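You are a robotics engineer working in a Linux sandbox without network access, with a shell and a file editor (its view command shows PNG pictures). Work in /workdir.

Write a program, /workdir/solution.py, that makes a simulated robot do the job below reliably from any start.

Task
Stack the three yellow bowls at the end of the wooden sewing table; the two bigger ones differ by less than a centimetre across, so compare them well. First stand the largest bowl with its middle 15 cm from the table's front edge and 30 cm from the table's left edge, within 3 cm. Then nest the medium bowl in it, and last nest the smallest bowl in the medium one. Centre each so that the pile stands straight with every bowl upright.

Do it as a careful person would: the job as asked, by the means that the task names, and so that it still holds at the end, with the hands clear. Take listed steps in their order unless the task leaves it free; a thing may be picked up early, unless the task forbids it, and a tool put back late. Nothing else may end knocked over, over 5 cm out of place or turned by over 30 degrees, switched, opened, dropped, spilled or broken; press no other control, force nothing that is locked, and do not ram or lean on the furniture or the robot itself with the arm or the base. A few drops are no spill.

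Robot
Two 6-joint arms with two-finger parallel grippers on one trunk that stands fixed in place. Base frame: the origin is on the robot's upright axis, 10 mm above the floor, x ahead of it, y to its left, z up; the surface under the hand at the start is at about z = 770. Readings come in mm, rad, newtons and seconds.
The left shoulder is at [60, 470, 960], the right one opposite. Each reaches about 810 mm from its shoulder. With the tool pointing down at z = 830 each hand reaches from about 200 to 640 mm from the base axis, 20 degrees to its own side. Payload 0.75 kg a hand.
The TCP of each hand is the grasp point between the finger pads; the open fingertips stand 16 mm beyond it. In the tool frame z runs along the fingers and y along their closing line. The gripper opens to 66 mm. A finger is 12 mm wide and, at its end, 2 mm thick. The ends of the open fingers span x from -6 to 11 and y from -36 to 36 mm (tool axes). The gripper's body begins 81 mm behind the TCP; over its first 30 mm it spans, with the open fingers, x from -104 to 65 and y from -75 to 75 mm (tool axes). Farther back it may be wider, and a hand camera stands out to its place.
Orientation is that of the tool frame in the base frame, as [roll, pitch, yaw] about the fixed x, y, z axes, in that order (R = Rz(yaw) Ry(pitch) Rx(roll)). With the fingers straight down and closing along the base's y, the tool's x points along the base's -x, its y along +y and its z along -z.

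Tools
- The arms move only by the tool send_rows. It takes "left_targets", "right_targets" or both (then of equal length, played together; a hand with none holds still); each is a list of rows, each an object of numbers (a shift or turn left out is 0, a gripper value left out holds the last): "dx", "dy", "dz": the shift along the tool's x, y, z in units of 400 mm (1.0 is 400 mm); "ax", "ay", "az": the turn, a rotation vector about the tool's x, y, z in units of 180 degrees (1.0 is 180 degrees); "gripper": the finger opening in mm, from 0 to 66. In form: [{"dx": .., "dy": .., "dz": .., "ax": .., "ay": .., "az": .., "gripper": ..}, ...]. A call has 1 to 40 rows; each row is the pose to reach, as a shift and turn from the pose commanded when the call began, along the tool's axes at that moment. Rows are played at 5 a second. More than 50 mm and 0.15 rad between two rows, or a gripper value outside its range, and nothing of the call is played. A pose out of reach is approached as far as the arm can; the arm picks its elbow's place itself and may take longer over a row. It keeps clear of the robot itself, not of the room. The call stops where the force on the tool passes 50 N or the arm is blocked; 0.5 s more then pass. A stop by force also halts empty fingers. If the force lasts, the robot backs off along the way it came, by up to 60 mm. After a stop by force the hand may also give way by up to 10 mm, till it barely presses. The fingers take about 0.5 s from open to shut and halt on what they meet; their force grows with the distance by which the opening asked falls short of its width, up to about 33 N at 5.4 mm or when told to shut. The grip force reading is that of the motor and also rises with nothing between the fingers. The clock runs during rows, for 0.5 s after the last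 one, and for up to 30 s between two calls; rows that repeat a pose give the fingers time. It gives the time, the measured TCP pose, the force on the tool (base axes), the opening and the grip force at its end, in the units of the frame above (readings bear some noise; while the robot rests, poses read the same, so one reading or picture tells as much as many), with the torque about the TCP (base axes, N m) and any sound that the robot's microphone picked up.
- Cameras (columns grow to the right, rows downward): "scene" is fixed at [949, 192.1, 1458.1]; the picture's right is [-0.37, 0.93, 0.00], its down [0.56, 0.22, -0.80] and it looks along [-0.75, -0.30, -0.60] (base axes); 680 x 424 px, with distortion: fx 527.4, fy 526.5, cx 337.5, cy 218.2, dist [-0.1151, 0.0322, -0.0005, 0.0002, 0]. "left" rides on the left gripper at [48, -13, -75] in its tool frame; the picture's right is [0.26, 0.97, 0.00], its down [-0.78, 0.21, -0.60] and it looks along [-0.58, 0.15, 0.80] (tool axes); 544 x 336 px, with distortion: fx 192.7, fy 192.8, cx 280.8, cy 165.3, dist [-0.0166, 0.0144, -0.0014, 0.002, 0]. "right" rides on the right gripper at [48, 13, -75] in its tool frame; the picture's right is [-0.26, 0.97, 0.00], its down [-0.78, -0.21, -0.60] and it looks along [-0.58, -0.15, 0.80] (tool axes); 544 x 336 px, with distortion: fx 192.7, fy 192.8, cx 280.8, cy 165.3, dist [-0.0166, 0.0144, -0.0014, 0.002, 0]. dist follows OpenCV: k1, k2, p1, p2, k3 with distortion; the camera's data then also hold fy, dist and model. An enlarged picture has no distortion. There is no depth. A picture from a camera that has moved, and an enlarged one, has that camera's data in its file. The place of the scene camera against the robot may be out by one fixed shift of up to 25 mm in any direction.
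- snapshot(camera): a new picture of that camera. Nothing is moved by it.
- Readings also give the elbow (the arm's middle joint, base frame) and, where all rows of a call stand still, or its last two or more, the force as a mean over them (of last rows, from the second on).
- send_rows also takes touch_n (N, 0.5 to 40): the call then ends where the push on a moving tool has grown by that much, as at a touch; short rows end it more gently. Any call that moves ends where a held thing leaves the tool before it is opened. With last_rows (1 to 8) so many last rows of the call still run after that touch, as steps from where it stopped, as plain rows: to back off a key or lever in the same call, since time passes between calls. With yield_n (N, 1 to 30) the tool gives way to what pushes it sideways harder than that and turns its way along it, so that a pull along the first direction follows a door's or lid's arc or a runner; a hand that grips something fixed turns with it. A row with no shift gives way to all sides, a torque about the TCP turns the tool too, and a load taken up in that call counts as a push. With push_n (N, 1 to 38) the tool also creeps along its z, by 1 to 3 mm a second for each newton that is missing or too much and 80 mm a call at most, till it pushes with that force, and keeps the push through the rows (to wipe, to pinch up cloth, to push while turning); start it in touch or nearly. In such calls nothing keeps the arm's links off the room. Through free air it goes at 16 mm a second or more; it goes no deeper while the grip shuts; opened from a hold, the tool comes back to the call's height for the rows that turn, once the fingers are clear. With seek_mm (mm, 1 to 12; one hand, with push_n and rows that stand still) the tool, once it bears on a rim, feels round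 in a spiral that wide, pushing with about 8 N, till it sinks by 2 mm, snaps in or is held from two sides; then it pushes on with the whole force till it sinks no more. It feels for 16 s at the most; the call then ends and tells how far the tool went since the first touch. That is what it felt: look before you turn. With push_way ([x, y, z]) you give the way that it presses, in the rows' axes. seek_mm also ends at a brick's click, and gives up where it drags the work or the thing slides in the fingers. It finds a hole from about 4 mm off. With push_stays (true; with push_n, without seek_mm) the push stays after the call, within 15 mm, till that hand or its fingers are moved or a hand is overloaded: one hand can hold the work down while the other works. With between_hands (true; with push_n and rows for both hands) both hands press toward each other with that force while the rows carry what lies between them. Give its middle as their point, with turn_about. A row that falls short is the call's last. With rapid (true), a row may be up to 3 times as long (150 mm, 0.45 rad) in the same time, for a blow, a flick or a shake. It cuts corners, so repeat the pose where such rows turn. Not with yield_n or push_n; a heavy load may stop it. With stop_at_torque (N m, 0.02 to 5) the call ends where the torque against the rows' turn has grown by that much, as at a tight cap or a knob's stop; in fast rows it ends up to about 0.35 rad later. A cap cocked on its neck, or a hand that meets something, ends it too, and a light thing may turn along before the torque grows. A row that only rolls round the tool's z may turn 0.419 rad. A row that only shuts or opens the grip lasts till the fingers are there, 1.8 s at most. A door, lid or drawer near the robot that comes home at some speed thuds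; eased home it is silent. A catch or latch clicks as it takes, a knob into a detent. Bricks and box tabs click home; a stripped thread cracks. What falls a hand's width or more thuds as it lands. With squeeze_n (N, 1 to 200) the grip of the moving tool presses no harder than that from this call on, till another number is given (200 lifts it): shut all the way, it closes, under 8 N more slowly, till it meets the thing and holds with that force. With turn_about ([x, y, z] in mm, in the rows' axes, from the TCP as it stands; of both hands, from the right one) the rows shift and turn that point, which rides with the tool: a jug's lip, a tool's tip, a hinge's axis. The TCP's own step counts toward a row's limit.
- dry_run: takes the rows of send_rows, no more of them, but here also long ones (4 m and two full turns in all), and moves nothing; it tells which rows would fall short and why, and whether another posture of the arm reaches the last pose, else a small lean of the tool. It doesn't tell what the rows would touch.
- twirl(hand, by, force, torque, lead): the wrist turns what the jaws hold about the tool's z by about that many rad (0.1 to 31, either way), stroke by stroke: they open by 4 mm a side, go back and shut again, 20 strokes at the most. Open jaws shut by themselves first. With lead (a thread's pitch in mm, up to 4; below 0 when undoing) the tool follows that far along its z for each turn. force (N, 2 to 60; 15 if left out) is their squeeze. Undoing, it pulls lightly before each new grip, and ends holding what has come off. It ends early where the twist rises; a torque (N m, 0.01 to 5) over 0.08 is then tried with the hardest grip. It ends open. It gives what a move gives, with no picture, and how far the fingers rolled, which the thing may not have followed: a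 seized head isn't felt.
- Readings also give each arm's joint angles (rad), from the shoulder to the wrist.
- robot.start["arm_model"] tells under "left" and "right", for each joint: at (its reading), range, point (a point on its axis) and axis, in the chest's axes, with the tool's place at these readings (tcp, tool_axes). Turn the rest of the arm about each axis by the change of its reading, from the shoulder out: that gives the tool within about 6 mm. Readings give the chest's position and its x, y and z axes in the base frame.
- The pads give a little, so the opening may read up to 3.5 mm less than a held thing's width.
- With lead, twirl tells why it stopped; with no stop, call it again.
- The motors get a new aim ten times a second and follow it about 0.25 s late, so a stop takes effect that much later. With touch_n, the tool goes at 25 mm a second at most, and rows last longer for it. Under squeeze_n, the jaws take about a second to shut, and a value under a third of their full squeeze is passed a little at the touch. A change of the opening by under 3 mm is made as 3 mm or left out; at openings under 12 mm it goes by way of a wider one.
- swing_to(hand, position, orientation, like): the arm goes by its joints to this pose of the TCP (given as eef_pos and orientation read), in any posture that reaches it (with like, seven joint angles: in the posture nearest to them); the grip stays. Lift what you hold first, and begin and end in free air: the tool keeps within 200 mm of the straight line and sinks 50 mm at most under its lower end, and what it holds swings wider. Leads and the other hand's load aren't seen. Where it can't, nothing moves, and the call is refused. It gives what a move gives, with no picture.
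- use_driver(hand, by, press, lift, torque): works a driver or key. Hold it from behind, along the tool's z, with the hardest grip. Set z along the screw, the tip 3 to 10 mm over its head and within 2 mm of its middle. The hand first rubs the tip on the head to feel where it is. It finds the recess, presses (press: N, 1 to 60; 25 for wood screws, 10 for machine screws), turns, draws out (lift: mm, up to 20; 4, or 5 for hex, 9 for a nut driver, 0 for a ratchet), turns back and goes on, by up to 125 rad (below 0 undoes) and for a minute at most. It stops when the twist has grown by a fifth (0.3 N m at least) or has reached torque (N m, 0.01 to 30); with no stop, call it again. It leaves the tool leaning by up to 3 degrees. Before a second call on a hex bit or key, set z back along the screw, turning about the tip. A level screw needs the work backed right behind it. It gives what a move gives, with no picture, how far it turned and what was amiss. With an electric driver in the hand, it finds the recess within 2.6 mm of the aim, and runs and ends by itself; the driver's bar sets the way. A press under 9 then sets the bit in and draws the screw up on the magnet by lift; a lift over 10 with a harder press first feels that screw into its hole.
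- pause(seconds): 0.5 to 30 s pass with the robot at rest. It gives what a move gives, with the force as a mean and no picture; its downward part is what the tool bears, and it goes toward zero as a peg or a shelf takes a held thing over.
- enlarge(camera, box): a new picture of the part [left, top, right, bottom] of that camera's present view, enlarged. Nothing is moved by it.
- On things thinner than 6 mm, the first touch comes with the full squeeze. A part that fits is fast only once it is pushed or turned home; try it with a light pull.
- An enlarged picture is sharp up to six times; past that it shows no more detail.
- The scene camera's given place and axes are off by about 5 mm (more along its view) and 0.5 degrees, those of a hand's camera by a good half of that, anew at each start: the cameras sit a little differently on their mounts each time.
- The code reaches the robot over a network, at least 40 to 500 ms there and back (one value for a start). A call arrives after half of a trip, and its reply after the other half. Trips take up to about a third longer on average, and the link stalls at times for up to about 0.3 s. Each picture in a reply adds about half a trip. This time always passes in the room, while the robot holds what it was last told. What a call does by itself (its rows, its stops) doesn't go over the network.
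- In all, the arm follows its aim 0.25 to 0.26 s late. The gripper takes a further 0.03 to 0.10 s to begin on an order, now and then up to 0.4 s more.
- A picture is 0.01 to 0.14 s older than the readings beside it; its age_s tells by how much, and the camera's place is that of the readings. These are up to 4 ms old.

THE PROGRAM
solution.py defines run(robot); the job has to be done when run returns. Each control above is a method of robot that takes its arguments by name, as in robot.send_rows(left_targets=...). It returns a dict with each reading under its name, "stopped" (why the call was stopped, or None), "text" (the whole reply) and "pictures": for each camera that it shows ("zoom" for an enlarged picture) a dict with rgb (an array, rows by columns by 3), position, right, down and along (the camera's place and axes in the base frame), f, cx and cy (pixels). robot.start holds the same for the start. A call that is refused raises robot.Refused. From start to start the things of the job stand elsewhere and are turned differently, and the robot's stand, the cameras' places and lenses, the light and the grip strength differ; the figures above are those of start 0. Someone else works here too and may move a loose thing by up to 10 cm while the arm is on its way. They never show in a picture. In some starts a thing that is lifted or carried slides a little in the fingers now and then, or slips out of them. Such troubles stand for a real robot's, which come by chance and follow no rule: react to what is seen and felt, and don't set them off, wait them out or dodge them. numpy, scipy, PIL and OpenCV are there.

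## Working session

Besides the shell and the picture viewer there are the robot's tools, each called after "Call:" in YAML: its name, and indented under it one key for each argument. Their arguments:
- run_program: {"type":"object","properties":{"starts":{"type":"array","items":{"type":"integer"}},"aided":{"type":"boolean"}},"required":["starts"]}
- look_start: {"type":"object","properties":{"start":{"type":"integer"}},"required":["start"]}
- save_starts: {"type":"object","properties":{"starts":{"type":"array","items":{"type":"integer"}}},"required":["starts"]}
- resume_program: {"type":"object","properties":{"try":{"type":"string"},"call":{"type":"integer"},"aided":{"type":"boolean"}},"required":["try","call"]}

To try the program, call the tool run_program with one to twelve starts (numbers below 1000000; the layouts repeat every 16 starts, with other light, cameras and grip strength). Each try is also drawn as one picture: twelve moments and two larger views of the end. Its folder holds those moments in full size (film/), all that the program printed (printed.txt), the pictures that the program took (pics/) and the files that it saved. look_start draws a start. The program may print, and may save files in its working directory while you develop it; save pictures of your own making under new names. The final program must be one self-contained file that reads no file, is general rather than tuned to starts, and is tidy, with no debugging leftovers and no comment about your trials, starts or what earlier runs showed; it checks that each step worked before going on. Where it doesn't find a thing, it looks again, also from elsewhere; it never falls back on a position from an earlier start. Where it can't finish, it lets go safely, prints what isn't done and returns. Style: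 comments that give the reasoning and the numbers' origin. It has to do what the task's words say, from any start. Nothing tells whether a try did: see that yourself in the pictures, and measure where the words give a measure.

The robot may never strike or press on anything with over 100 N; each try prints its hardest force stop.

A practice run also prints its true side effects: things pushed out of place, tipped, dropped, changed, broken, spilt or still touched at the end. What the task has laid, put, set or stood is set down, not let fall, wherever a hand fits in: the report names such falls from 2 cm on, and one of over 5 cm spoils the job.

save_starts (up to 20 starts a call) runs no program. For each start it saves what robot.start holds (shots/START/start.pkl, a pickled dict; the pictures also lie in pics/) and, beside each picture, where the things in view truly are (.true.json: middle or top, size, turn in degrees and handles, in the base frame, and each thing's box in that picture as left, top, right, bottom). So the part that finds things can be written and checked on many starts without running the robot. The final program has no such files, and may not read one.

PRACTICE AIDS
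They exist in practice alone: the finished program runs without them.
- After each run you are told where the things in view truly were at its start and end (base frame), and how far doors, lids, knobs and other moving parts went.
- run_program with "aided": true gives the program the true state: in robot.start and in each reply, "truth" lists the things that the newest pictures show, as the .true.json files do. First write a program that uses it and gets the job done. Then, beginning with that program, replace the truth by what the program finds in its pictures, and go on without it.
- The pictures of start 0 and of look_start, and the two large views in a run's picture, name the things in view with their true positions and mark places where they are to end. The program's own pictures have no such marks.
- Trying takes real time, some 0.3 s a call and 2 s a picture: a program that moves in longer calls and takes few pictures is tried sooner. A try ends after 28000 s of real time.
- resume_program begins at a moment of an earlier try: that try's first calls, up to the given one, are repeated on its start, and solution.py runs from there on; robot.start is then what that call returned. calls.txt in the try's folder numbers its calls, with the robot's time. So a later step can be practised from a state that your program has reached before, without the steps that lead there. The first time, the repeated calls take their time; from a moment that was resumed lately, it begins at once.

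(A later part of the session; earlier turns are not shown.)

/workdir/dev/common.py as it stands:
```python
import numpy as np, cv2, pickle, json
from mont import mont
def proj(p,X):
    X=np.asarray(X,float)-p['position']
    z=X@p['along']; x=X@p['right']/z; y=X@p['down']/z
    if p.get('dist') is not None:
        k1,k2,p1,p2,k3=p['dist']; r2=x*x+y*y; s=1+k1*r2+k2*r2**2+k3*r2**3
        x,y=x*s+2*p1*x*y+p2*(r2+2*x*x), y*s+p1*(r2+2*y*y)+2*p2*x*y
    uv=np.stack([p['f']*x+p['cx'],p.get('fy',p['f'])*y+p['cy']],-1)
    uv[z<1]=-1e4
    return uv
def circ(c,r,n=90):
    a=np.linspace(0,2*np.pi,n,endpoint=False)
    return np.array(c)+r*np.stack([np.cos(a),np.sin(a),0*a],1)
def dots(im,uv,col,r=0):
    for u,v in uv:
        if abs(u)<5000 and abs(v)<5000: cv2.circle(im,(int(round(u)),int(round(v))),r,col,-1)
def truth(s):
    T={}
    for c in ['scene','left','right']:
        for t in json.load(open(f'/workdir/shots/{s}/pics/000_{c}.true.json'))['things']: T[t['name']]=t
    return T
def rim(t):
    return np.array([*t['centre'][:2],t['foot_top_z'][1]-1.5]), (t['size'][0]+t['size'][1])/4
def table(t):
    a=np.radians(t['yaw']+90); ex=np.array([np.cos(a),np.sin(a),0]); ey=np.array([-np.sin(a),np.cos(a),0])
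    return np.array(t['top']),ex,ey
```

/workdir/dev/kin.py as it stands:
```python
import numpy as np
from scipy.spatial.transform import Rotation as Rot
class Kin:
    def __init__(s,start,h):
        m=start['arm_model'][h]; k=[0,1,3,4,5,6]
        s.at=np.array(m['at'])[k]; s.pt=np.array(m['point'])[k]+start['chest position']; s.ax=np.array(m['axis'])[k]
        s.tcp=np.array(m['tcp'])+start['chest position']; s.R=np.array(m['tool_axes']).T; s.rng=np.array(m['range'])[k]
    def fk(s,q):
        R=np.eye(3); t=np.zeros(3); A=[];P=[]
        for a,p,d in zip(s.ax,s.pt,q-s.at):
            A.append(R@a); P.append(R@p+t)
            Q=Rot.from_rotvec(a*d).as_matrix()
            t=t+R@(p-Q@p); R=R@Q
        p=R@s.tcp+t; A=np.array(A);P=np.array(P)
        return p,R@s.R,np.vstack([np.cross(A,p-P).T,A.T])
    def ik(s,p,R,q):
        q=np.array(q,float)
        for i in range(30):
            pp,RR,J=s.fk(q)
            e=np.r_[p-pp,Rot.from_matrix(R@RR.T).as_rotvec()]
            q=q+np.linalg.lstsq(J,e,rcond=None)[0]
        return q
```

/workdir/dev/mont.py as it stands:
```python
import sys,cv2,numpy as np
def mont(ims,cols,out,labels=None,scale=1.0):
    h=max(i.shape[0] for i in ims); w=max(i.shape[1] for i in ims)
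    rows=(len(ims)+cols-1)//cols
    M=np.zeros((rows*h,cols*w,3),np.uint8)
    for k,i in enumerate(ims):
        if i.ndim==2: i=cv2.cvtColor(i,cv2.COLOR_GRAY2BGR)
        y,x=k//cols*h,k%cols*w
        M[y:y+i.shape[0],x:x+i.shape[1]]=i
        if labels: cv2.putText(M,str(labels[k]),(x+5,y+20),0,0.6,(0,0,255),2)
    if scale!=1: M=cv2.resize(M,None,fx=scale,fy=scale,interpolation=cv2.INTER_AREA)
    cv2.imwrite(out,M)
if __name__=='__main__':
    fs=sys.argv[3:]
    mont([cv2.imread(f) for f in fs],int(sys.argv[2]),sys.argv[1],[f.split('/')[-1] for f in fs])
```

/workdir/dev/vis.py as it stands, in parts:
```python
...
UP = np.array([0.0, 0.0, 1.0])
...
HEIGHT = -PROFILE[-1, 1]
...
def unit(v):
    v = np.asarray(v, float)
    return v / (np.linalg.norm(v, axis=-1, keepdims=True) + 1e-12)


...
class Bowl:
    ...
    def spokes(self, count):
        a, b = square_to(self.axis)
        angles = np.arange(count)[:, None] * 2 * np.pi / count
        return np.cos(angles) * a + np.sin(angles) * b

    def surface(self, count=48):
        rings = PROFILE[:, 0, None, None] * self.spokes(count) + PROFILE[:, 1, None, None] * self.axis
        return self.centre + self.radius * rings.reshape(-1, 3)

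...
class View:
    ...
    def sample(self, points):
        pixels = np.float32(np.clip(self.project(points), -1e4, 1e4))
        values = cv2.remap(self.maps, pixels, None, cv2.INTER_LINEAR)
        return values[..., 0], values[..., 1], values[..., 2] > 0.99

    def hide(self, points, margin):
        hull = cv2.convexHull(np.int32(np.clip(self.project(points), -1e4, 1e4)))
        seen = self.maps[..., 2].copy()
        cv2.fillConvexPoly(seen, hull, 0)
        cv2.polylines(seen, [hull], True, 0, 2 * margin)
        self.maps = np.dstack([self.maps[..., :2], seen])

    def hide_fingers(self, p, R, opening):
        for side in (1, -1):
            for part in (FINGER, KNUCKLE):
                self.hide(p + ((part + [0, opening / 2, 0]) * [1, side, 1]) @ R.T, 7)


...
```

View /workdir/start0/pics/000_scene.png

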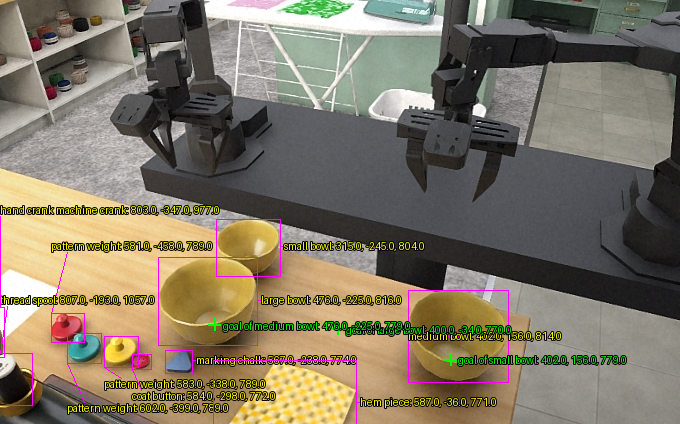

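```bash
cd /workdir && ls runs/005_start0 runs/005_start0/pics | head -120; cat runs/005_start0/printed.txt | cut -c1-170 | head -130
```

```text
runs/005_start0:
calls.txt
film
film.png
log.pkl
pics
printed.txt
solution.py

runs/005_start0/pics:
000_left.json
000_left.png
000_right.json
000_right.png
000_scene.json
000_scene.png
004_scene.json
004_scene.png
005_scene.json
005_scene.png
007_right.json
007_right.png
011_right.json
011_right.png
018_right.json
018_right.png
019_zoom.json
019_zoom.png
021_right.json
021_right.png
022_zoom.json
022_zoom.png
024_right.json
024_right.png
026_zoom.json
026_zoom.png
029_right.json
029_right.png
032_right.json
032_right.png
034_right.json
034_right.png
036_right.json
036_right.png
037_zoom.json
037_zoom.png
039_right.json
039_right.png
040_zoom.json
040_zoom.png
043_right.json
043_right.png
046_right.json
046_right.png
048_zoom.json
048_zoom.png
049_scene.json
049_scene.png
051_left.json
051_left.png
055_left.json
055_left.png
062_left.json
062_left.png
063_zoom.json
063_zoom.png
065_left.json
065_left.png
066_zoom.json
066_zoom.png
069_left.json
069_left.png
070_zoom.json
070_zoom.png
077_left.json
077_left.png
079_left.json
079_left.png
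081_left.json
081_left.png
083_left.json
083_left.png
086_left.json
086_left.png
088_left.json
088_left.png
089_zoom.json
089_zoom.png
091_left.json
091_left.png
092_zoom.json
092_zoom.png
094_left.json
094_left.png
097_left.json
097_left.png
099_zoom.json
099_zoom.png
100_scene.json
100_scene.png
102_right.json
102_right.png
109_right.json
109_right.png
113_right.json
113_right.png
114_zoom.json
114_zoom.png
116_right.json
116_right.png
117_zoom.json
117_zoom.png
120_right.json
120_right.png
121_zoom.json
121_zoom.png
128_right.json
128_right.png
130_right.json
130_right.png
 left t 3.6 cmd [ 300.  400. 1050.] err [ 2.2  1.4 -1.2] [-0.6  0.   0. ] None [11.3, -5.0, 3.1] 66.0 0.0
 right t 7.2 cmd [ 300. -400. 1050.] err [ 4.1  0.7 -2.2] [ 0.1 -0.1 -0. ] None [12.8, 5.2, 3.3] 66.0 0.0
   TRUE large [476.0, -225.0, 816.0] tilt 0 yaw 89.0 [770.0, 861.0]
   TRUE medium [402.0, 156.0, 814.0] tilt 0 yaw -141.0 [770.0, 858.0]
   TRUE small [315.0, -245.0, 804.0] tilt 0 yaw 105.0 [770.0, 838.0]
   TRUE large [476.0, -225.0, 816.0] tilt 0 yaw 89.0 [770.0, 861.0]
   TRUE medium [402.0, 156.0, 814.0] tilt 0 yaw -141.0 [770.0, 858.0]
   TRUE small [315.0, -245.0, 804.0] tilt 0 yaw 105.0 [770.0, 838.0]
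 right t 9.9 cmd [ 459. -235.  990.] err [-0.5 -2.   2.4] [ 0.   0.1 -0.4] None [-11.4, -8.6, -1.6] 50.0 0.0
 right t 11.6 cmd [ 405. -267.  897.] err [ 1.2  0.3 -7.3] [-0.5  1.1 -0.2] None [13.8, 6.6, -3.0] 50.0 0.0
  fix right t 12.6 cmd [ 403. -267.  905.] err [ 1.5 -0.  -7.3] [-0.5  1.1 -0.1] None [14.3, 7.9, -2.0] 50.0 0.0
 right t 14.6 cmd [ 413. -262.  861.] err [2.6 3.4 9.2] [ 0.7 -0.7  0.1] None [-1.1, -0.7, 9.4] 50.0 0.0
  fix right t 16.0 cmd [ 411. -265.  844.] err [1.8 2.7 7.1] [ 0.4 -0.8  0.1] None [-0.1, 1.1, 6.4] 49.8 0.1
  fix right t 17.0 cmd [ 412. -264.  847.] err [0.9 1.2 4.6] [ 0.4 -0.5  0.2] None [-8.3, -4.4, 1.8] 49.8 0.1
  fix right t 18.0 cmd [ 413. -263.  849.] err [ 0.3 -1.   2.4] [ 0.2 -0.3 -0.1] None [-1.4, -1.7, 2.9] 50.0 0.0
  fix right t 19.0 cmd [ 414. -261.  851.] err [-0.4 -1.4  0.9] [ 0.  -0.1 -0. ] None [-7.8, -5.4, -1.6] 49.8 0.0
close right t 21.3 cmd [ 414. -261.  851.] err [-0.4 -0.6  1.4] [ 0.1 -0.1 -0. ] None [-2.8, -1.2, 1.5] 0.0 26.0
   TRUE large [484.0, -279.0, 824.0] tilt 15 yaw 87.0 [757.0, 890.0]
lift right t 23.0 cmd [ 414. -261.  891.] err [ -3.1  -2.  -11. ] [-0.7  1.3 -0. ] None [0.7, 0.3, -10.4] 0.0 26.2
   TRUE large [478.0, -278.0, 816.0] tilt 0 yaw 87.0 [770.0, 861.0]
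carry right t 25.9 cmd [356. -91. 894.] err [ 2.4 -4.3  2.2] [ 0.1 -0.4 -0.4] None [-9.7, -11.4, -1.1] 0.0 25.3
  fix right t 26.9 cmd [353. -87. 891.] err [ 2.1 -2.9  2.9] [ 0.  -0.6 -0. ] None [-9.7, -11.7, -1.4] 0.0 25.7
   TRUE large [478.0, -278.0, 816.0] tilt 0 yaw 87.0 [770.0, 861.0]
down right t 33.4 cmd [275. 157. 911.] err [ 14.5 -36.3  -2.5] [-0.2 -0.5  0.3] None [-3.1, -12.7, 0.6] 0.0 26.0
   TRUE large [478.0, -278.0, 816.0] tilt 0 yaw 87.0 [770.0, 861.0]
down right t 34.4 cmd [197. 401. 915.] err [  91.9 -280.5   -8.5] [-0.4 -0.5  0.2] None [-2.5, -9.6, 0.9] 0.0 25.5
   TRUE large [478.0, -278.0, 816.0] tilt 0 yaw 87.0 [770.0, 861.0]
down right t 35.3 cmd [119. 645. 915.] err [ 168.7 -523.5   -6.5] [-0.1 -0.6  0.3] None [-2.6, -6.9, 3.1] 0.0 25.5
   TRUE large [478.0, -278.0, 816.0] tilt 0 yaw 87.0 [770.0, 861.0]
   TRUE medium [402.0, 156.0, 814.0] tilt 0 yaw -141.0 [770.0, 858.0]
   TRUE small [315.0, -245.0, 804.0] tilt 0 yaw 105.0 [770.0, 838.0]
open right t 37.6 cmd [119. 645. 915.] err [ 168.7 -523.4   -6.2] [-0.1 -0.6  0.2] None [-1.1, -5.1, 2.3] 14.0 0.0
   TRUE large [478.0, -278.0, 816.0] tilt 0 yaw 87.0 [770.0, 861.0]
   TRUE medium [402.0, 156.0, 814.0] tilt 0 yaw -141.0 [770.0, 858.0]
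   TRUE small [315.0, -245.0, 804.0] tilt 0 yaw 105.0 [770.0, 838.0]
out right t 39.9 cmd [109. 632. 983.] err [ 168.8 -523.8  -47. ] [-2.7  0.1  0.2] None [2.4, 3.1, -7.8] 14.0 0.1
   TRUE large [478.0, -278.0, 816.0] tilt 0 yaw 87.0 [770.0, 861.0]
   TRUE medium [402.0, 156.0, 814.0] tilt 0 yaw -141.0 [770.0, 858.0]
   TRUE small [315.0, -245.0, 804.0] tilt 0 yaw 105.0 [770.0, 838.0]
 right t 46.0 cmd [375. -66. 990.] err [ 163.8 -522.   -22. ] [ 0.9 -0.   0.1] None [-16.7, 7.2, -3.9] 65.8 0.0
 right t 48.6 cmd [ 300. -400. 1050.] err [ 187.5 -427.1  -45.4] [ 2.9 -4.3 14.9] None [-8.3, 7.7, -2.0] 65.8 0.1
   TRUE large [478.0, -278.0, 816.0] tilt 0 yaw 87.0 [770.0, 861.0]
   TRUE medium [402.0, 156.0, 814.0] tilt 0 yaw -141.0 [770.0, 858.0]
   TRUE small [315.0, -245.0, 804.0] tilt 0 yaw 105.0 [770.0, 838.0]
 left t 51.5 cmd [387. 170. 986.] err [-2.7  3.   3.1] [-0.1  0.1  0.6] None [-9.5, 10.1, -1.6] 50.0 0.2
 left t 53.3 cmd [344. 209. 894.] err [-2.   0.8 -5.4] [ 0.6  0.8 -0.1] None [12.9, -10.1, -2.5] 50.0 0.0
  fix left t 54.3 cmd [346. 209. 900.] err [-2.5  0.2 -5.6] [ 0.3  0.7 -0.1] None [11.2, -9.1, -2.0] 50.0 0.0
 left t 56.2 cmd [354. 201. 856.] err [ 0.1 -1.8  7.8] [-0.9 -0.7 -0. ] None [2.6, -2.0, 6.7] 50.0 0.0
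  fix left t 57.4 cmd [352. 204. 843.] err [-1.6 -1.4  4.6] [-0.7 -0.3  0.1] None [-8.1, 6.6, 0.5] 50.0 0.1
  fix left t 58.4 cmd [353. 203. 846.] err [-2.8 -0.2  2. ] [-0.2  0.2 -0.1] None [-7.6, 6.5, 0.1] 50.0 0.0
  fix left t 59.4 cmd [355. 202. 849.] err [-2.8  1.5 -0.5] [0.4 0.5 0.1] None [-2.0, 3.4, 0.1] 50.0 0.0
  fix left t 60.4 cmd [355. 200. 851.] err [-2.6  0.  -2.5] [ 0.1  0.6 -0.2] None [1.4, -3.5, -1.1] 50.0 0.1
close left t 62.9 cmd [355. 200. 851.] err [-2.8 -0.2 -2.5] [0.2 0.6 0. ] None [-1.1, -0.8, -0.1] 3.6 32.9
   TRUE medium [409.0, 163.0, 816.0] tilt 2 yaw -131.0 [768.0, 864.0]
lift left t 65.8 cmd [355. 200. 981.] err [ -3.8   0.9 -15.4] [ 1.3  2.  -0. ] None [1.0, -0.5, -14.4] 3.6 32.7
   TRUE medium [406.0, 164.0, 931.0] tilt 2 yaw -131.0 [885.0, 977.0]
carry left t 69.5 cmd [ 445. -219.  980.] err [-38.4 181.5  -2.3] [0.2 0.2 8.2] None [-10.9, 17.3, -7.7] 3.6 32.9
  fix left t 70.3 cmd [ 483. -400.  982.] err [-76.6 362.6  -4.7] [ 0.3  0.4 16.4] None [-9.6, 14.5, -6.6] 3.6 32.5
  fix left t 71.2 cmd [ 521. -581.  984.] err [-114.8  543.7   -7. ] [ 0.4  0.6 24.6] None [-10.3, 16.7, -6.7] 3.6 33.0
  fix left t 72.0 cmd [ 560. -762.  987.] err [-153.   724.8   -9.4] [ 0.5  0.8 32.8] None [-10.5, 15.7, -6.1] 3.6 33.0
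  fix left t 72.8 cmd [ 598. -943.  989.] err [-191.1  905.1  -12.7] [ 0.7  1.1 40.9] None [-7.9, 11.4, -3.5] 3.6 33.4
   TRUE medium [455.0, -86.0, 937.0] tilt 3 yaw -142.0 [889.0, 985.0]
down left t 73.7 cmd [  621. -1135.   966.] err [-214.1 1097.    10.8] [ 0.8  1.1 40.8] None [-4.9, 8.9, -2.7] 3.6 33.1
   TRUE medium [455.0, -86.0, 937.0] tilt 3 yaw -142.0 [890.0, 985.0]
down left t 74.7 cmd [  644. -1327.   902.] err [-236.6 1288.5   72.2] [ 0.8  1.1 40.8] None [-3.3, 4.7, -2.8] 3.6 32.6
   TRUE medium [456.0, -87.0, 935.0] tilt 3 yaw -142.0 [888.0, 983.0]
down left t 75.6 cmd [  666. -1518.   811.] err [-258.5 1479.3  163. ] [ 0.8  1.1 40.7] None [-3.1, 4.2, -0.9] 3.6 32.7
   TRUE medium [456.0, -87.0, 934.0] tilt 3 yaw -142.0 [887.0, 982.0]
down left t 76.5 cmd [  688. -1709.   710.] err [-280.  1669.6  261.3] [ 0.8  1.1 40.7] None [-3.4, 4.3, -0.5] 3.6 32.7
   TRUE medium [456.0, -88.0, 933.0] tilt 3 yaw -142.0 [885.0, 980.0]
down left t 77.5 cmd [  710. -1899.   601.] err [-302.2 1859.6  370.3] [ 0.8  0.9 40.6] None [-3.3, 3.4, -0.4] 3.6 33.1
   TRUE large [478.0, -278.0, 816.0] tilt 0 yaw 87.0 [770.0, 861.0]
   TRUE medium [456.0, -88.0, 932.0] tilt 3 yaw -142.0 [884.0, 979.0]
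   TRUE small [315.0, -245.0, 804.0] tilt 0 yaw 105.0 [770.0, 838.0]
open left t 79.8 cmd [  710. -1899.   601.] err [-301.9 1859.2  371.8] [ 0.6  1.  40.6] None [-0.9, 2.8, 2.1] 14.4 0.2
   TRUE large [478.0, -278.0, 816.0] tilt 0 yaw 87.0 [770.0, 861.0]
   TRUE medium [469.0, -42.0, 824.0] tilt 54 yaw -165.0 [717.0, 932.0]
   TRUE small [315.0, -245.0, 804.0] tilt 0 yaw 105.0 [770.0, 838.0]
out left t 81.3 cmd [  702. -1885.   669.] err [-296.1 1846.5  303. ] [ 1.5  1.2 40.6] None [2.3, -2.1, -6.0] 14.4 0.0
   TRUE large [478.0, -278.0, 816.0] tilt 0 yaw 87.0 [770.0, 861.0]
   TRUE medium [469.0, -42.0, 824.0] tilt 54 yaw -165.0 [717.0, 932.0]
   TRUE small [315.0, -245.0, 804.0] tilt 0 yaw 105.0 [770.0, 838.0]
 left t 85.5 cmd [ 458. -243.  990.] err [-568.   659.8  132.2] [-1.5 -1.  21.2] None [8.1, -0.7, -10.5] 66.0 0.0
 left t 86.5 cmd [ 300.  400. 1050.] err [-411.6   18.8   73. ] [ -5.4 -14.7 -39.3] None [7.5, 0.9, -10.2] 66.0 0.0
   TRUE large [478.0, -278.0, 816.0] tilt 0 yaw 87.0 [770.0, 861.0]
   TRUE medium [469.0, -42.0, 824.0] tilt 54 yaw -165.0 [717.0, 932.0]
   TRUE small [315.0, -245.0, 804.0] tilt 0 yaw 105.0 [770.0, 838.0]
 right t 88.8 cmd [ 300. -258.  966.] err [ 164.9 -468.9  -31.1] [2.4 1.9 1.3] None [17.2, -13.5, 0.4] 49.8 0.0
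 right t 89.7 cmd [ 266. -288.  874.] err [ 197.8 -438.5   56. ] [2.3 1.9 1. ] None [16.4, -12.8, 0.9] 49.8 0.0
  fix right t 98.1 cmd [ 69. 151. 818.] err [ 182.6 -452.2   76.7] [0.3 0.2 2.1] None [-6.5, -9.0, 1.0] 49.8 0.1
  fix right t 99.7 cmd [ 84. 164. 798.] err [ 181.3 -449.4   78.1] [ 0.  -0.2  2.1] None [-7.9, -6.5, 1.7] 49.8 0.1
  fix right t 100.7 cmd [ 85. 161. 796.] err [ 183.3 -446.8   80. ] [ 0.5 -0.3  2.1] None [-3.1, -0.1, 4.9] 49.8 0.1
  fix right t 101.7 cmd [ 83. 159. 794.] err [ 185.5 -446.2   80.7] [ 0.8 -0.4  2. ] None [0.2, -0.1, 7.4] 49.8 0.0
 right t 103.7 cmd [ 91. 166. 751.] err [ 186.  -446.7   79.8] [ 0.6 -0.3  1.8] None [1.4, 0.7, 8.1] 49.8 0.0
  fix right t 104.7 cmd [ 88. 166. 751.] err [ 186.7 -445.8   79.2] [ 0.7 -0.2  1.8] None [2.3, 1.6, 3.6] 49.8 0.1
close right t 107.2 cmd [ 88. 166. 751.] err [ 185.5 -446.8   78.4] [0.4 0.  1.8] None [2.0, -0.7, 5.0] 3.6 32.8
   TRUE small [314.0, -243.0, 806.0] tilt 2 yaw 107.0 [769.0, 843.0]
lift right t 110.1 cmd [ 88. 166. 881.] err [ 180.1 -451.6   65.5] [-1.   1.6  1.9] None [3.8, 2.5, -13.4] 3.6 33.1
   TRUE small [308.0, -246.0, 914.0] tilt 0 yaw 108.0 [880.0, 948.0]
carry right t 116.8 cmd [ 429. -301.  961.] err [ 162.4 -390.8   49.1] [1.3 2.  3.5] None [2.1, -1.1, -0.7] 3.6 33.4
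  fix right t 125.2 cmd [266.  90. 912.] err [ 138.2 -402.2   53.5] [-0.5  2.3  3.4] None [14.7, 6.6, -1.4] 3.6 32.8
  fix right t 126.8 cmd [291. 102. 907.] err [ 132.8 -401.7   62.6] [-0.3  1.2  3.5] None [-12.6, -4.9, -4.8] 3.6 33.1
  fix right t 128.0 cmd [296. 101. 898.] err [ 133.2 -400.8   62.6] [-0.4  1.   3.5] None [-13.3, -4.6, -3.8] 3.6 32.8
   TRUE small [481.0, -274.0, 927.0] tilt 3 yaw 91.0 [890.0, 964.0]
down right t 129.3 cmd [293.  97. 885.] err [ 137.9 -399.    67.5] [-0.1  0.2  3.5] None [0.2, 1.5, 4.4] 3.6 32.8
   TRUE small [483.0, -276.0, 919.0] tilt 3 yaw 91.0 [882.0, 957.0]
down right t 131.7 cmd [288.  95. 830.] err [ 138.3 -399.7   67.6] [-0.1  0.2  3.5] None [1.0, 1.0, 3.9] 3.6 32.9
   TRUE small [478.0, -279.0, 864.0] tilt 3 yaw 91.0 [827.0, 902.0]
down right t 133.4 cmd [288.  96. 800.] err [ 138.6 -400.5   67.9] [-0.1  0.2  3.6] None [1.2, 0.5, 5.8] 3.6 32.9
   TRUE small [479.0, -279.0, 835.0] tilt 3 yaw 91.0 [797.0, 873.0]
down right t 134.8 cmd [287.  97. 789.] err [ 140.6 -400.    69.5] [ 0.1 -0.   3.4] None [1.7, -0.3, 5.3] 3.6 33.2
   TRUE large [478.0, -278.0, 816.0] tilt 0 yaw 87.0 [770.0, 861.0]
   TRUE medium [469.0, -42.0, 824.0] tilt 54 yaw -165.0 [717.0, 932.0]
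   TRUE small [480.0, -278.0, 826.0] tilt 4 yaw 91.0 [788.0, 864.0]
open right t 137.7 cmd [287.  97. 789.] err [ 141.1 -399.8   69.9] [ 0.1 -0.1  3.4] None [-1.9, -1.3, -0.1] 14.0 0.1
   TRUE large [475.0, -279.0, 817.0] tilt 2 yaw 87.0 [768.0, 865.0]
   TRUE medium [469.0, -42.0, 824.0] tilt 54 yaw -165.0 [717.0, 932.0]
   TRUE small [478.0, -279.0, 811.0] tilt 2 yaw 90.0 [775.0, 847.0]
out right t 140.4 cmd [272.  90. 857.] err [ 135.7 -401.    52.7] [-0.3  1.9  3.5] None [2.2, 0.8, -10.7] 14.4 0.1
   TRUE large [470.0, -280.0, 816.0] tilt 0 yaw 87.0 [770.0, 861.0]
   TRUE medium [469.0, -42.0, 824.0] tilt 54 yaw -165.0 [717.0, 932.0]
   TRUE small [473.0, -281.0, 810.0] tilt 0 yaw 90.0 [776.0, 844.0]
 right t 144.2 cmd [ 442. -295.  990.] err [ 152.1 -370.6   56.8] [ 0.5 -0.3  3.2] None [-9.0, 4.1, -1.5] 66.0 0.1
 right t 146.3 cmd [ 300. -400. 1050.] err [ 162.8 -370.6   45.9] [ 1.5 -0.7  5. ] None [-6.5, 5.1, -1.5] 66.0 0.0
   TRUE large [470.0, -280.0, 816.0] tilt 0 yaw 87.0 [770.0, 861.0]
   TRUE medium [469.0, -42.0, 824.0] tilt 54 yaw -165.0 [717.0, 932.0]
   TRUE small [473.0, -281.0, 810.0] tilt 0 yaw 90.0 [776.0, 844.0]
```

```bash
cd /workdir/runs/005_start0/pics && python3 ../../../dev/mont.py /workdir/dev/a.png 3 051_left.png 055_left.png 062_left.png 065_left.png 069_left.png 077_left.png 113_right.png 128_right.png 132_right.png; ls | tail -30
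```

```text
117_zoom.json
117_zoom.png
120_right.json
120_right.png
121_zoom.json
121_zoom.png
128_right.json
128_right.png
130_right.json
130_right.png
132_right.json
132_right.png
135_right.json
135_right.png
137_right.json
137_right.png
138_zoom.json
138_zoom.png
140_right.json
140_right.png
141_zoom.json
141_zoom.png
144_right.json
144_right.png
146_right.json
146_right.png
148_zoom.json
148_zoom.png
149_scene.json
149_scene.png
```

View /workdir/dev/a.png

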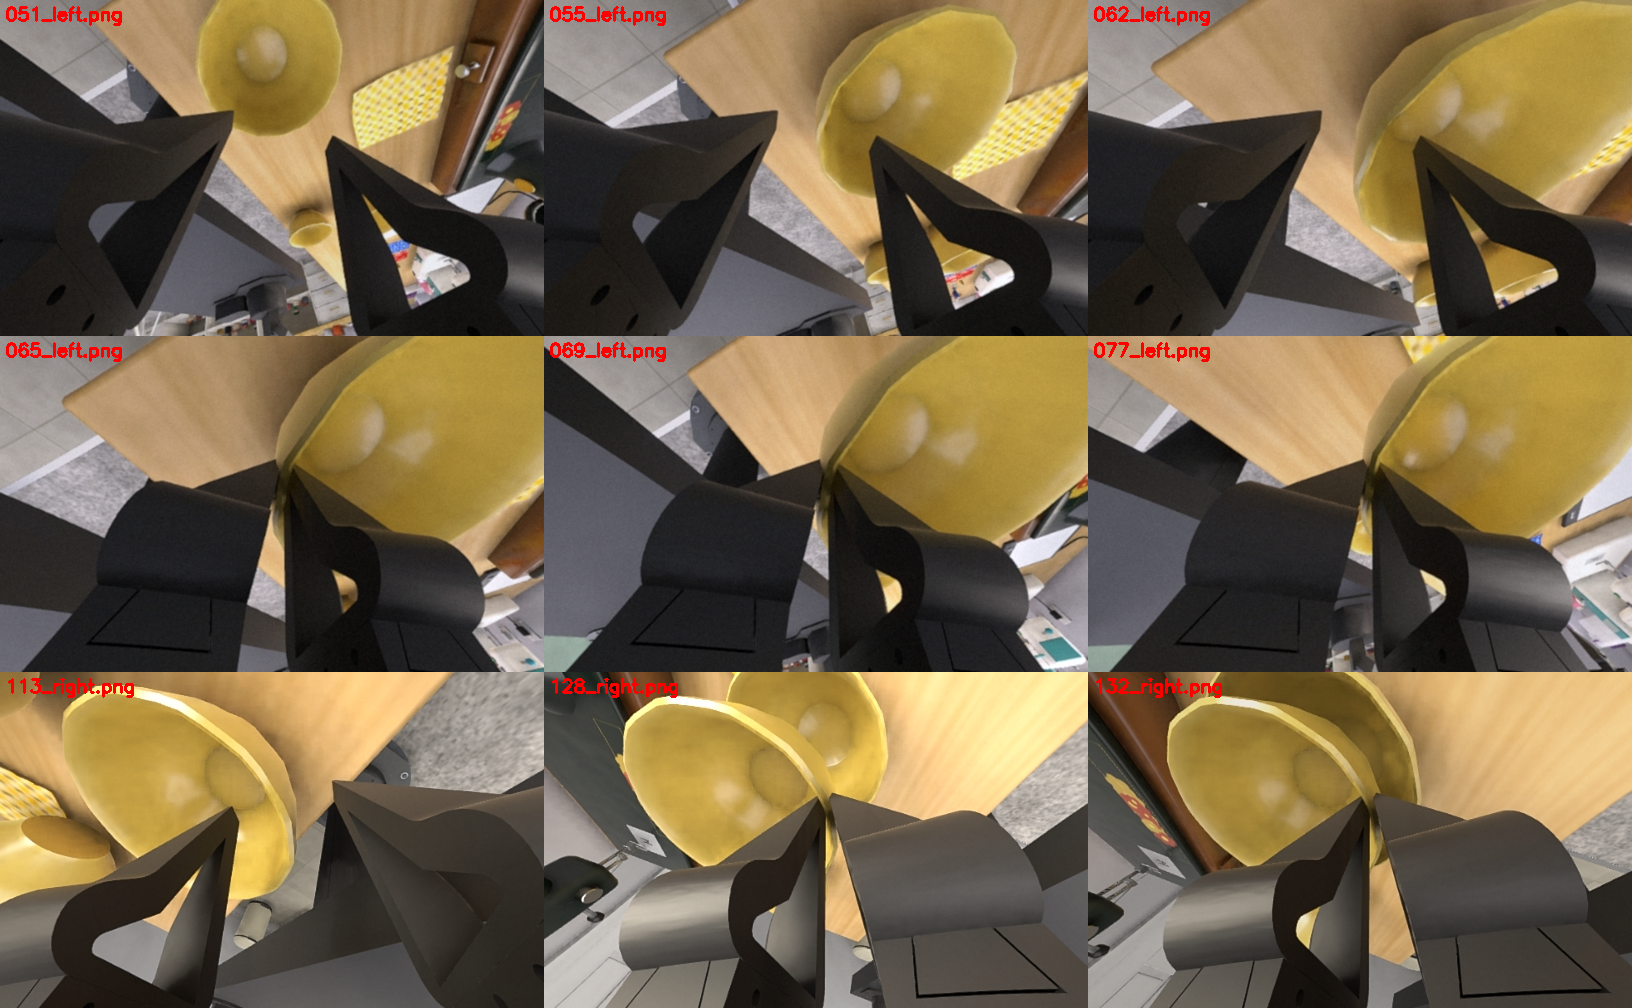

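```bash
cd /workdir/dev && python3 -c "
import pickle,numpy as np
np.set_printoptions(precision=2,suppress=True,linewidth=180)
d=pickle.load(open('../shots/0/start.pkl','rb'))
for h in ('left','right'):
    m=d['arm_model'][h]
    for k in m: print(h,k,np.array(m[k]).round(2).tolist())
print(d.keys()); print({k:v for k,v in d['pictures']['left'].items() if k!='rgb'})
for s in range(16):
    print(s,[np.array(pickle.load(open(f'../shots/{s+16*k}/start.pkl','rb'))['pictures']['scene']['position']).round().astype(int).tolist() for k in range(6)])
"; nproc; cat an3.py
```

```text
left at [0.92, 0.37, 0.0, 1.11, 0.0, 1.68, 0.92]
left range [[-3.05, 3.05], [-1.82, 1.22], [0.0, 0.0], [0.03, 3.11], [-3.05, 3.05], [-1.83, 2.2], [-3.05, 3.05]]
left point [[60.0, 470.0, -48.1], [60.0, 470.0, 0.0], [60.0, 470.0, 0.0], [158.9, 340.5, 258.9], [279.8, 182.2, 277.1], [340.2, 103.1, 286.2], [339.3, 104.3, 181.5]]
left axis [[0.0, 0.0, -1.0], [0.79, 0.61, 0.0], [0.0, 0.0, 0.0], [0.79, 0.61, 0.0], [-0.6, 0.79, -0.09], [0.79, 0.61, 0.0], [0.01, -0.01, 1.0]]
2
from common import *
from kin import *
np.set_printoptions(precision=2,suppress=True,linewidth=200)
L=pickle.load(open('../runs/004_start0/log.pkl','rb'))
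K=Kin(L[0][1],'right'); E=[];T=[];Q=[];FE=[]
for tag,r in L:
    if tag[0]=='move' and tag[1]=='right':
        if 'out of reach' in r['text']: break
        q=np.array(r['right_joint angles'])[[0,1,3,4,5,6]]
        qc=K.ik(tag[2],tag[3],q)
        p,R,J=K.fk(q); J[:3]/=1000
        FE.append(p-r['right_eef_pos'])
        E.append(np.degrees(q-qc)); T.append(J.T@np.r_[r['right_contact_force'],r['right_ft_torque']]);Q.append(q)
E=np.array(E);T=np.array(T);Q=np.array(Q)
print('fk err',np.abs(FE).max(0))
for j in range(6):
    A=np.c_[T[:,j],np.ones(len(T))]; c=np.linalg.lstsq(A,E[:,j],rcond=None)[0]
    print(j,c,'res',np.std(A@c-E[:,j]).round(3),'range',E[:,j].min().round(2),E[:,j].max().round(2),'tau',T[:,j].min().round(2),T[:,j].max().round(2))
print(np.c_[np.degrees(Q[:,1:3]),E[:,1],T[:,1]][::4])
print('---')
for back in (0,100,150,200,250):
  T=[]
  for tag,r in L:
    if tag[0]=='move' and tag[1]=='right':
        if 'out of reach' in r['text']: break
        q=np.array(r['right_joint angles'])[[0,1,3,4,5,6]]
        p,R,J=K.fk(q); J[:3]/=1000
        F=np.array(r['right_contact_force'])
        T.append(J.T@np.r_[F,np.array(r['right_ft_torque'])+np.cross(-back/1000*R[:,2],F)])
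  T=np.array(T)
  print(back)
  for j in range(6):
    A=np.c_[T[:,j],np.ones(len(T))]; c=np.linalg.lstsq(A,E[:,j],rcond=None)[0]
    print('  ',j,c,'res',np.std(A@c-E[:,j]).round(3),'tau',T[:,j].min().round(2),T[:,j].max().round(2))Traceback (most recent call last):
  File "<string>", line 7, in <module>
    for k in m: print(h,k,np.array(m[k]).round(2).tolist())
                          ~~~~~~~~~~~~~~~~~~~~^^^
numpy._core._exceptions._UFuncOutputCastingError: Cannot cast ufunc 'multiply' output from dtype('float64') to dtype('bool') with casting rule 'same_kind'
```

```bash
cd /workdir/dev && python3 -c "
import pickle,numpy as np
np.set_printoptions(precision=2,suppress=True,linewidth=180)
d=pickle.load(open('../shots/0/start.pkl','rb'))
print(d['arm_model']['right'])
print(list(d.keys())); print({k:v for k,v in d['pictures']['left'].items() if k!='rgb'})
for s in range(16):
    print(s,[np.array(pickle.load(open(f'../shots/{s+16*k}/start.pkl','rb'))['pictures']['scene']['position']).round().astype(int).tolist() for k in range(4)])
"
```

```text
{'at': [0.52796, 0.16842, 0.0, 1.39661, -0.0014, 1.58703, 0.52761], 'range': [[-3.05433, 3.05433], [-1.81514, 1.22173], [0.0, 0.0], [0.03491, 3.10669], [-3.05433, 3.05433], [-1.8326, 2.19911], [-3.05433, 3.05433]], 'point': [[60.0, -470.0, -48.0], [60.0, -470.0, 0.0], [60.0, -470.0, 0.0], [154.2, -415.1, 285.8], [326.9, -314.3, 286.9], [413.3, -263.9, 287.5], [412.4, -264.6, 182.8]], 'axis': [[0.0, 0.0, 1.0], [-0.5038, 0.8638, 0.0], [0.0, 0.0, 0.0], [-0.5038, 0.8638, 0.0], [0.8638, 0.5038, 0.0058], [-0.5038, 0.8638, -0.0014], [-0.0084, -0.0065, -0.9999]], 'slides': [False, False, False, False, False, False, False], 'tcp': [411.7, -265.2, 87.8], 'tool_axes': [[-1.0, 0.0004, 0.0076], [0.0003, 1.0, -0.0065], [-0.0076, -0.0065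, -1.0]]}
['stopped', 'text', 't', 'left_eef_pos', 'left_orientation', 'left_contact_force', 'left_ft_torque', 'left_grip_width', 'left_grasp_force', 'left_joint angles', 'left_elbow', 'right_eef_pos', 'right_orientation', 'right_contact_force', 'right_ft_torque', 'right_grip_width', 'right_grasp_force', 'right_joint angles', 'right_elbow', 'chest position', 'chest axes', 'pictures', 'arm_model']
{'position': array([ 290.4,   91.5, 1123.2]), 'right': array([-0.26,  0.97,  0.01]), 'down': array([0.78, 0.2 , 0.59]), 'along': array([ 0.57,  0.16, -0.81]), 'f': 192.7, 'cx': 280.8, 'cy': 165.3, 'fy': 192.8, 'dist': array([-0.02,  0.01, -0.  ,  0.  ,  0.  ]), 'model': 'radial', 'age_s': 0.089}
0 [[949, 192, 1458], [741, -325, 1613], [709, 562, 1371], [677, 547, 1421]]
1 [[684, 640, 1916], [576, -394, 1626], [1018, -607, 1580], [693, 348, 1648]]
2 [[853, 618, 1740], [535, 420, 1579], [600, 331, 1625], [548, 495, 1498]]
3 [[724, 600, 1411], [646, 606, 1459], [581, -913, 1602], [976, 28, 1492]]
4 [[664, 529, 1553], [935, 138, 1568], [617, 613, 1487], [902, -148, 1589]]
5 [[594, 514, 1571], [754, 365, 1587], [699, -308, 1628], [837, -778, 1643]]
6 [[571, 429, 1653], [918, 21, 1583], [674, 419, 1618], [697, 734, 1832]]
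7 [[655, 439, 1527], [572, 591, 1394], [692, 533, 1391], [894, 215, 1479]]
8 [[735, 647, 1401], [762, 380, 1631], [909, 20, 1622], [586, -420, 1630]]
9 [[858, 705, 1761], [290, 663, 1445], [784, 382, 1563], [706, 782, 1771]]
10 [[871, 461, 1430], [603, 539, 1552], [765, 476, 1516], [541, -428, 1657]]
11 [[579, 438, 1560], [689, 631, 1832], [573, 504, 1497], [632, 560, 1389]]
12 [[-87, -308, 1636], [852, 383, 1441], [888, -292, 1485], [695, -666, 1873]]
13 [[942, 190, 1505], [853, 835, 1560], [412, 626, 1433], [836, 397, 1476]]
14 [[648, -342, 1652], [747, 551, 1440], [663, 592, 1457], [622, 532, 1548]]
15 [[941, 735, 1564], [553, 482, 1548], [848, 252, 1514], [859, 388, 1392]]
```

```bash
cd /workdir/dev && cat > v1.py <<'EOF'
from common import *
from vis import *
d=pickle.load(open('../shots/0/start.pkl','rb'))
def gframe(h,u,th):
    z=-(np.cos(th)*UP+np.sin(th)*u); y=(np.cos(th)*u-np.sin(th)*UP)*(1 if h=='right' else -1)
    return np.stack([np.cross(y,z),y,z],1)
def view(p,R,op):
    pic=dict(d['pictures']['right']); pic['position']=p+R@[48,13,-75]
    for k,v in dict(right=[-.26,.97,0],down=[-.78,-.21,-.6],along=[-.58,-.15,.8]).items(): pic[k]=R@unit(v)
    v=View(pic); v.hide_fingers(p,R,op); return v
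u=np.array([0,-1.,0]); G=gframe('right',u,np.radians(14)); pile=Bowl([0,0,0],73)
def share(v,b): return v.sample((b.centre+b.radius*b.spokes(72))[None])[2].mean()
print('hover')
for back in (0,20,40,60,80,110,140):
    print(back,[round(share(view(71*u+(6-back)*G[:,2]+x*G[:,0],G,50),pile),2) for x in (0,15,30,45,60)])
for r in (69,56):
  for lean in (0,15,25,35):
    for over in (-30,0,30,60,90):
      row=[]
      for x in (-25,0,25,50):
        R=gframe('right',u,np.radians(14+lean)); c=G.T@(-(r-2)*u-4*G[:,2]); a=G.T@UP
        p=(r-2)*u+UP*(HEIGHT*r+12)-over*u+x*G[:,0]
        v=view(p,R,4); v.hide(Bowl(p+R@c,r,R@a).surface(),5); row.append(round(float(share(v,pile)),2))
      print(r,lean,over,row)
# mask check
L=pickle.load(open('../runs/005_start0/log.pkl','rb'))
from scipy.spatial.transform import Rotation as Rot
ims=[]
for tag,r in L:
    if 'left_eef_pos' in r: last=r
    for h in ('left','right'):
        if h in (r.get('pictures') or {}):
            v=View(r['pictures'][h]); v.hide_fingers(np.array(last[h+'_eef_pos']),Rot.from_euler('xyz',last[h+'_orientation']).as_matrix(),last[h+'_grip_width'])
            im=v.rgb[...,::-1].copy(); m=v.maps[...,2]<0.5; im[m]=im[m]*0.7+[70,0,0]; ims.append(im)
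mont([ims[i] for i in (0,1,3,15,17,-8)],3,'a.png')
EOF
python3 v1.py | sed 's/np.float64//g'
```

```text
hover
0 [(0.65), (0.69), (0.65), (0.58), (0.54)]
20 [(0.74), (0.72), (0.71), (0.68), (0.6)]
40 [(0.76), (0.75), (0.74), (0.71), (0.68)]
60 [(0.79), (0.76), (0.75), (0.75), (0.72)]
80 [(0.81), (0.79), (0.78), (0.76), (0.74)]
110 [(0.83), (0.82), (0.79), (0.78), (0.76)]
140 [(0.89), (0.85), (0.83), (0.82), (0.79)]
69 0 -30 [0.17, 0.24, 0.0, 0.0]
69 0 0 [0.24, 0.36, 0.24, 0.12]
69 0 30 [0.24, 0.26, 0.31, 0.21]
69 0 60 [0.22, 0.22, 0.33, 0.25]
69 0 90 [0.21, 0.21, 0.38, 0.31]
69 15 -30 [0.25, 0.42, 0.28, 0.14]
69 15 0 [0.29, 0.28, 0.31, 0.19]
69 15 30 [0.22, 0.22, 0.33, 0.25]
69 15 60 [0.21, 0.19, 0.38, 0.29]
69 15 90 [0.28, 0.26, 0.31, 0.36]
69 25 -30 [0.29, 0.35, 0.33, 0.21]
69 25 0 [0.26, 0.28, 0.33, 0.26]
69 25 30 [0.21, 0.24, 0.38, 0.28]
69 25 60 [0.35, 0.24, 0.33, 0.35]
69 25 90 [0.22, 0.22, 0.24, 0.38]
69 35 -30 [0.39, 0.33, 0.38, 0.29]
69 35 0 [0.36, 0.29, 0.42, 0.32]
69 35 30 [0.4, 0.38, 0.44, 0.36]
69 35 60 [0.24, 0.24, 0.35, 0.39]
69 35 90 [0.19, 0.19, 0.22, 0.32]
56 0 -30 [0.24, 0.38, 0.17, 0.0]
56 0 0 [0.25, 0.32, 0.28, 0.14]
56 0 30 [0.22, 0.24, 0.31, 0.21]
56 0 60 [0.18, 0.21, 0.35, 0.26]
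56 0 90 [0.18, 0.18, 0.29, 0.31]
56 15 -30 [0.28, 0.36, 0.29, 0.14]
56 15 0 [0.24, 0.28, 0.32, 0.19]
56 15 30 [0.19, 0.22, 0.35, 0.24]
56 15 60 [0.17, 0.18, 0.33, 0.29]
56 15 90 [0.21, 0.19, 0.21, 0.35]
56 25 -30 [0.29, 0.33, 0.32, 0.21]
56 25 0 [0.22, 0.25, 0.35, 0.24]
56 25 30 [0.19, 0.22, 0.36, 0.28]
56 25 60 [0.25, 0.15, 0.31, 0.32]
56 25 90 [0.18, 0.19, 0.22, 0.31]
56 35 -30 [0.29, 0.32, 0.38, 0.26]
56 35 0 [0.25, 0.26, 0.38, 0.29]
56 35 30 [0.33, 0.28, 0.42, 0.33]
56 35 60 [0.22, 0.22, 0.25, 0.35]
56 35 90 [0.18, 0.18, 0.19, 0.25]
```

View /workdir/dev/a.png

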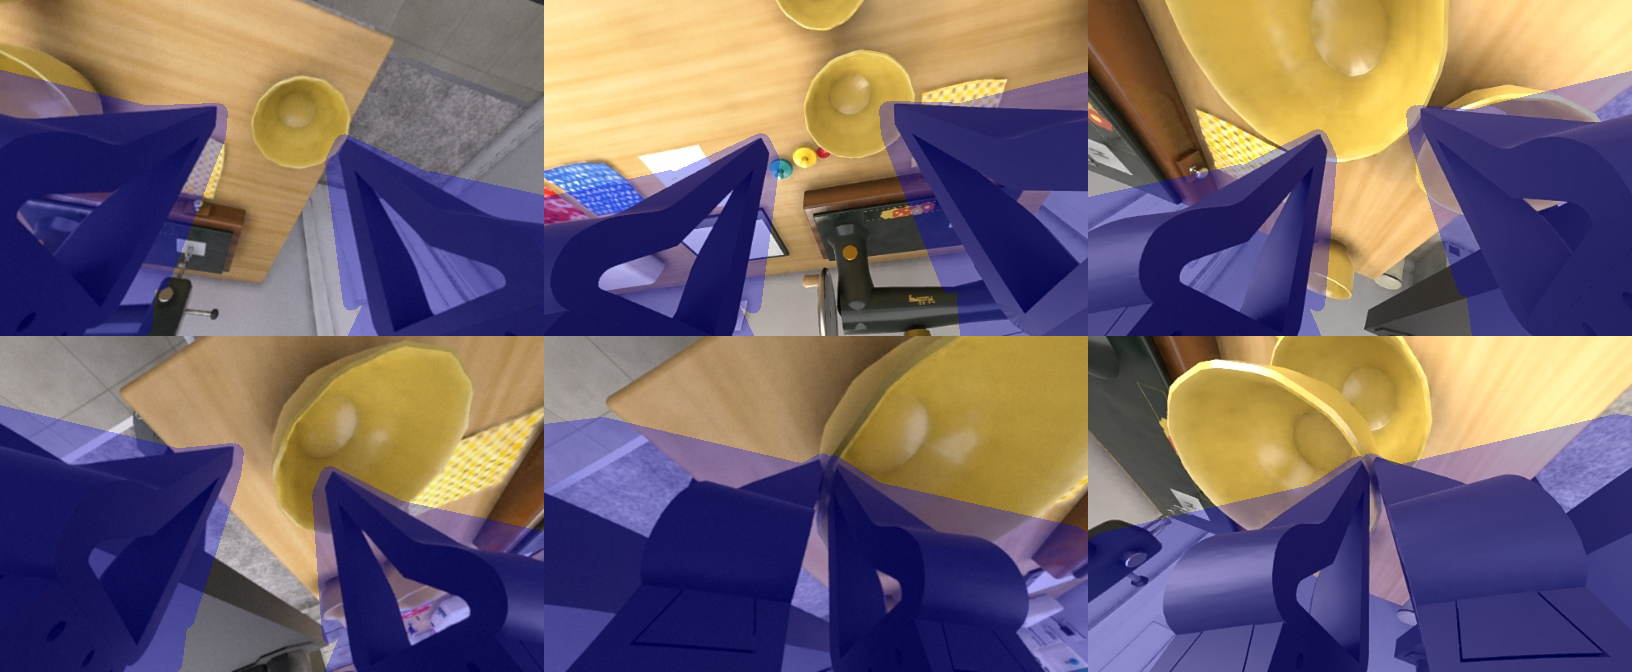

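```bash
cd /workdir/dev && sed -i 's/^KNUCKLE = .*/KNUCKLE = np.array([(21, 5, -38), (21, 36, -38), (28, 5, -52), (28, 38, -52), (-30, 5, -60), (0, 70, -70)], float)/; s/^FINGER = .*/FINGER = np.array([(6, 0, 16), (6, 2, 16), (-6, 0, 16), (18, 14, -34), (-19, 0, -50), (22, 0, -50)], float)/' vis.py && python3 v1.py | sed 's/np.float64//g' | head -20
```

```text
hover
0 [(0.71), (0.74), (0.71), (0.67), (0.62)]
20 [(0.78), (0.76), (0.76), (0.74), (0.68)]
40 [(0.79), (0.79), (0.78), (0.75), (0.74)]
60 [(0.82), (0.81), (0.79), (0.76), (0.75)]
80 [(0.83), (0.82), (0.79), (0.79), (0.76)]
110 [(0.85), (0.83), (0.83), (0.81), (0.79)]
140 [(0.9), (0.86), (0.85), (0.83), (0.81)]
69 0 -30 [0.17, 0.24, 0.0, 0.0]
69 0 0 [0.24, 0.39, 0.28, 0.18]
69 0 30 [0.26, 0.33, 0.36, 0.26]
69 0 60 [0.32, 0.31, 0.39, 0.31]
69 0 90 [0.4, 0.28, 0.42, 0.36]
69 15 -30 [0.25, 0.43, 0.31, 0.18]
69 15 0 [0.31, 0.35, 0.38, 0.25]
69 15 30 [0.33, 0.29, 0.39, 0.31]
69 15 60 [0.43, 0.25, 0.42, 0.35]
69 15 90 [0.46, 0.4, 0.38, 0.44]
69 25 -30 [0.31, 0.4, 0.4, 0.26]
69 25 0 [0.33, 0.38, 0.39, 0.31]
```

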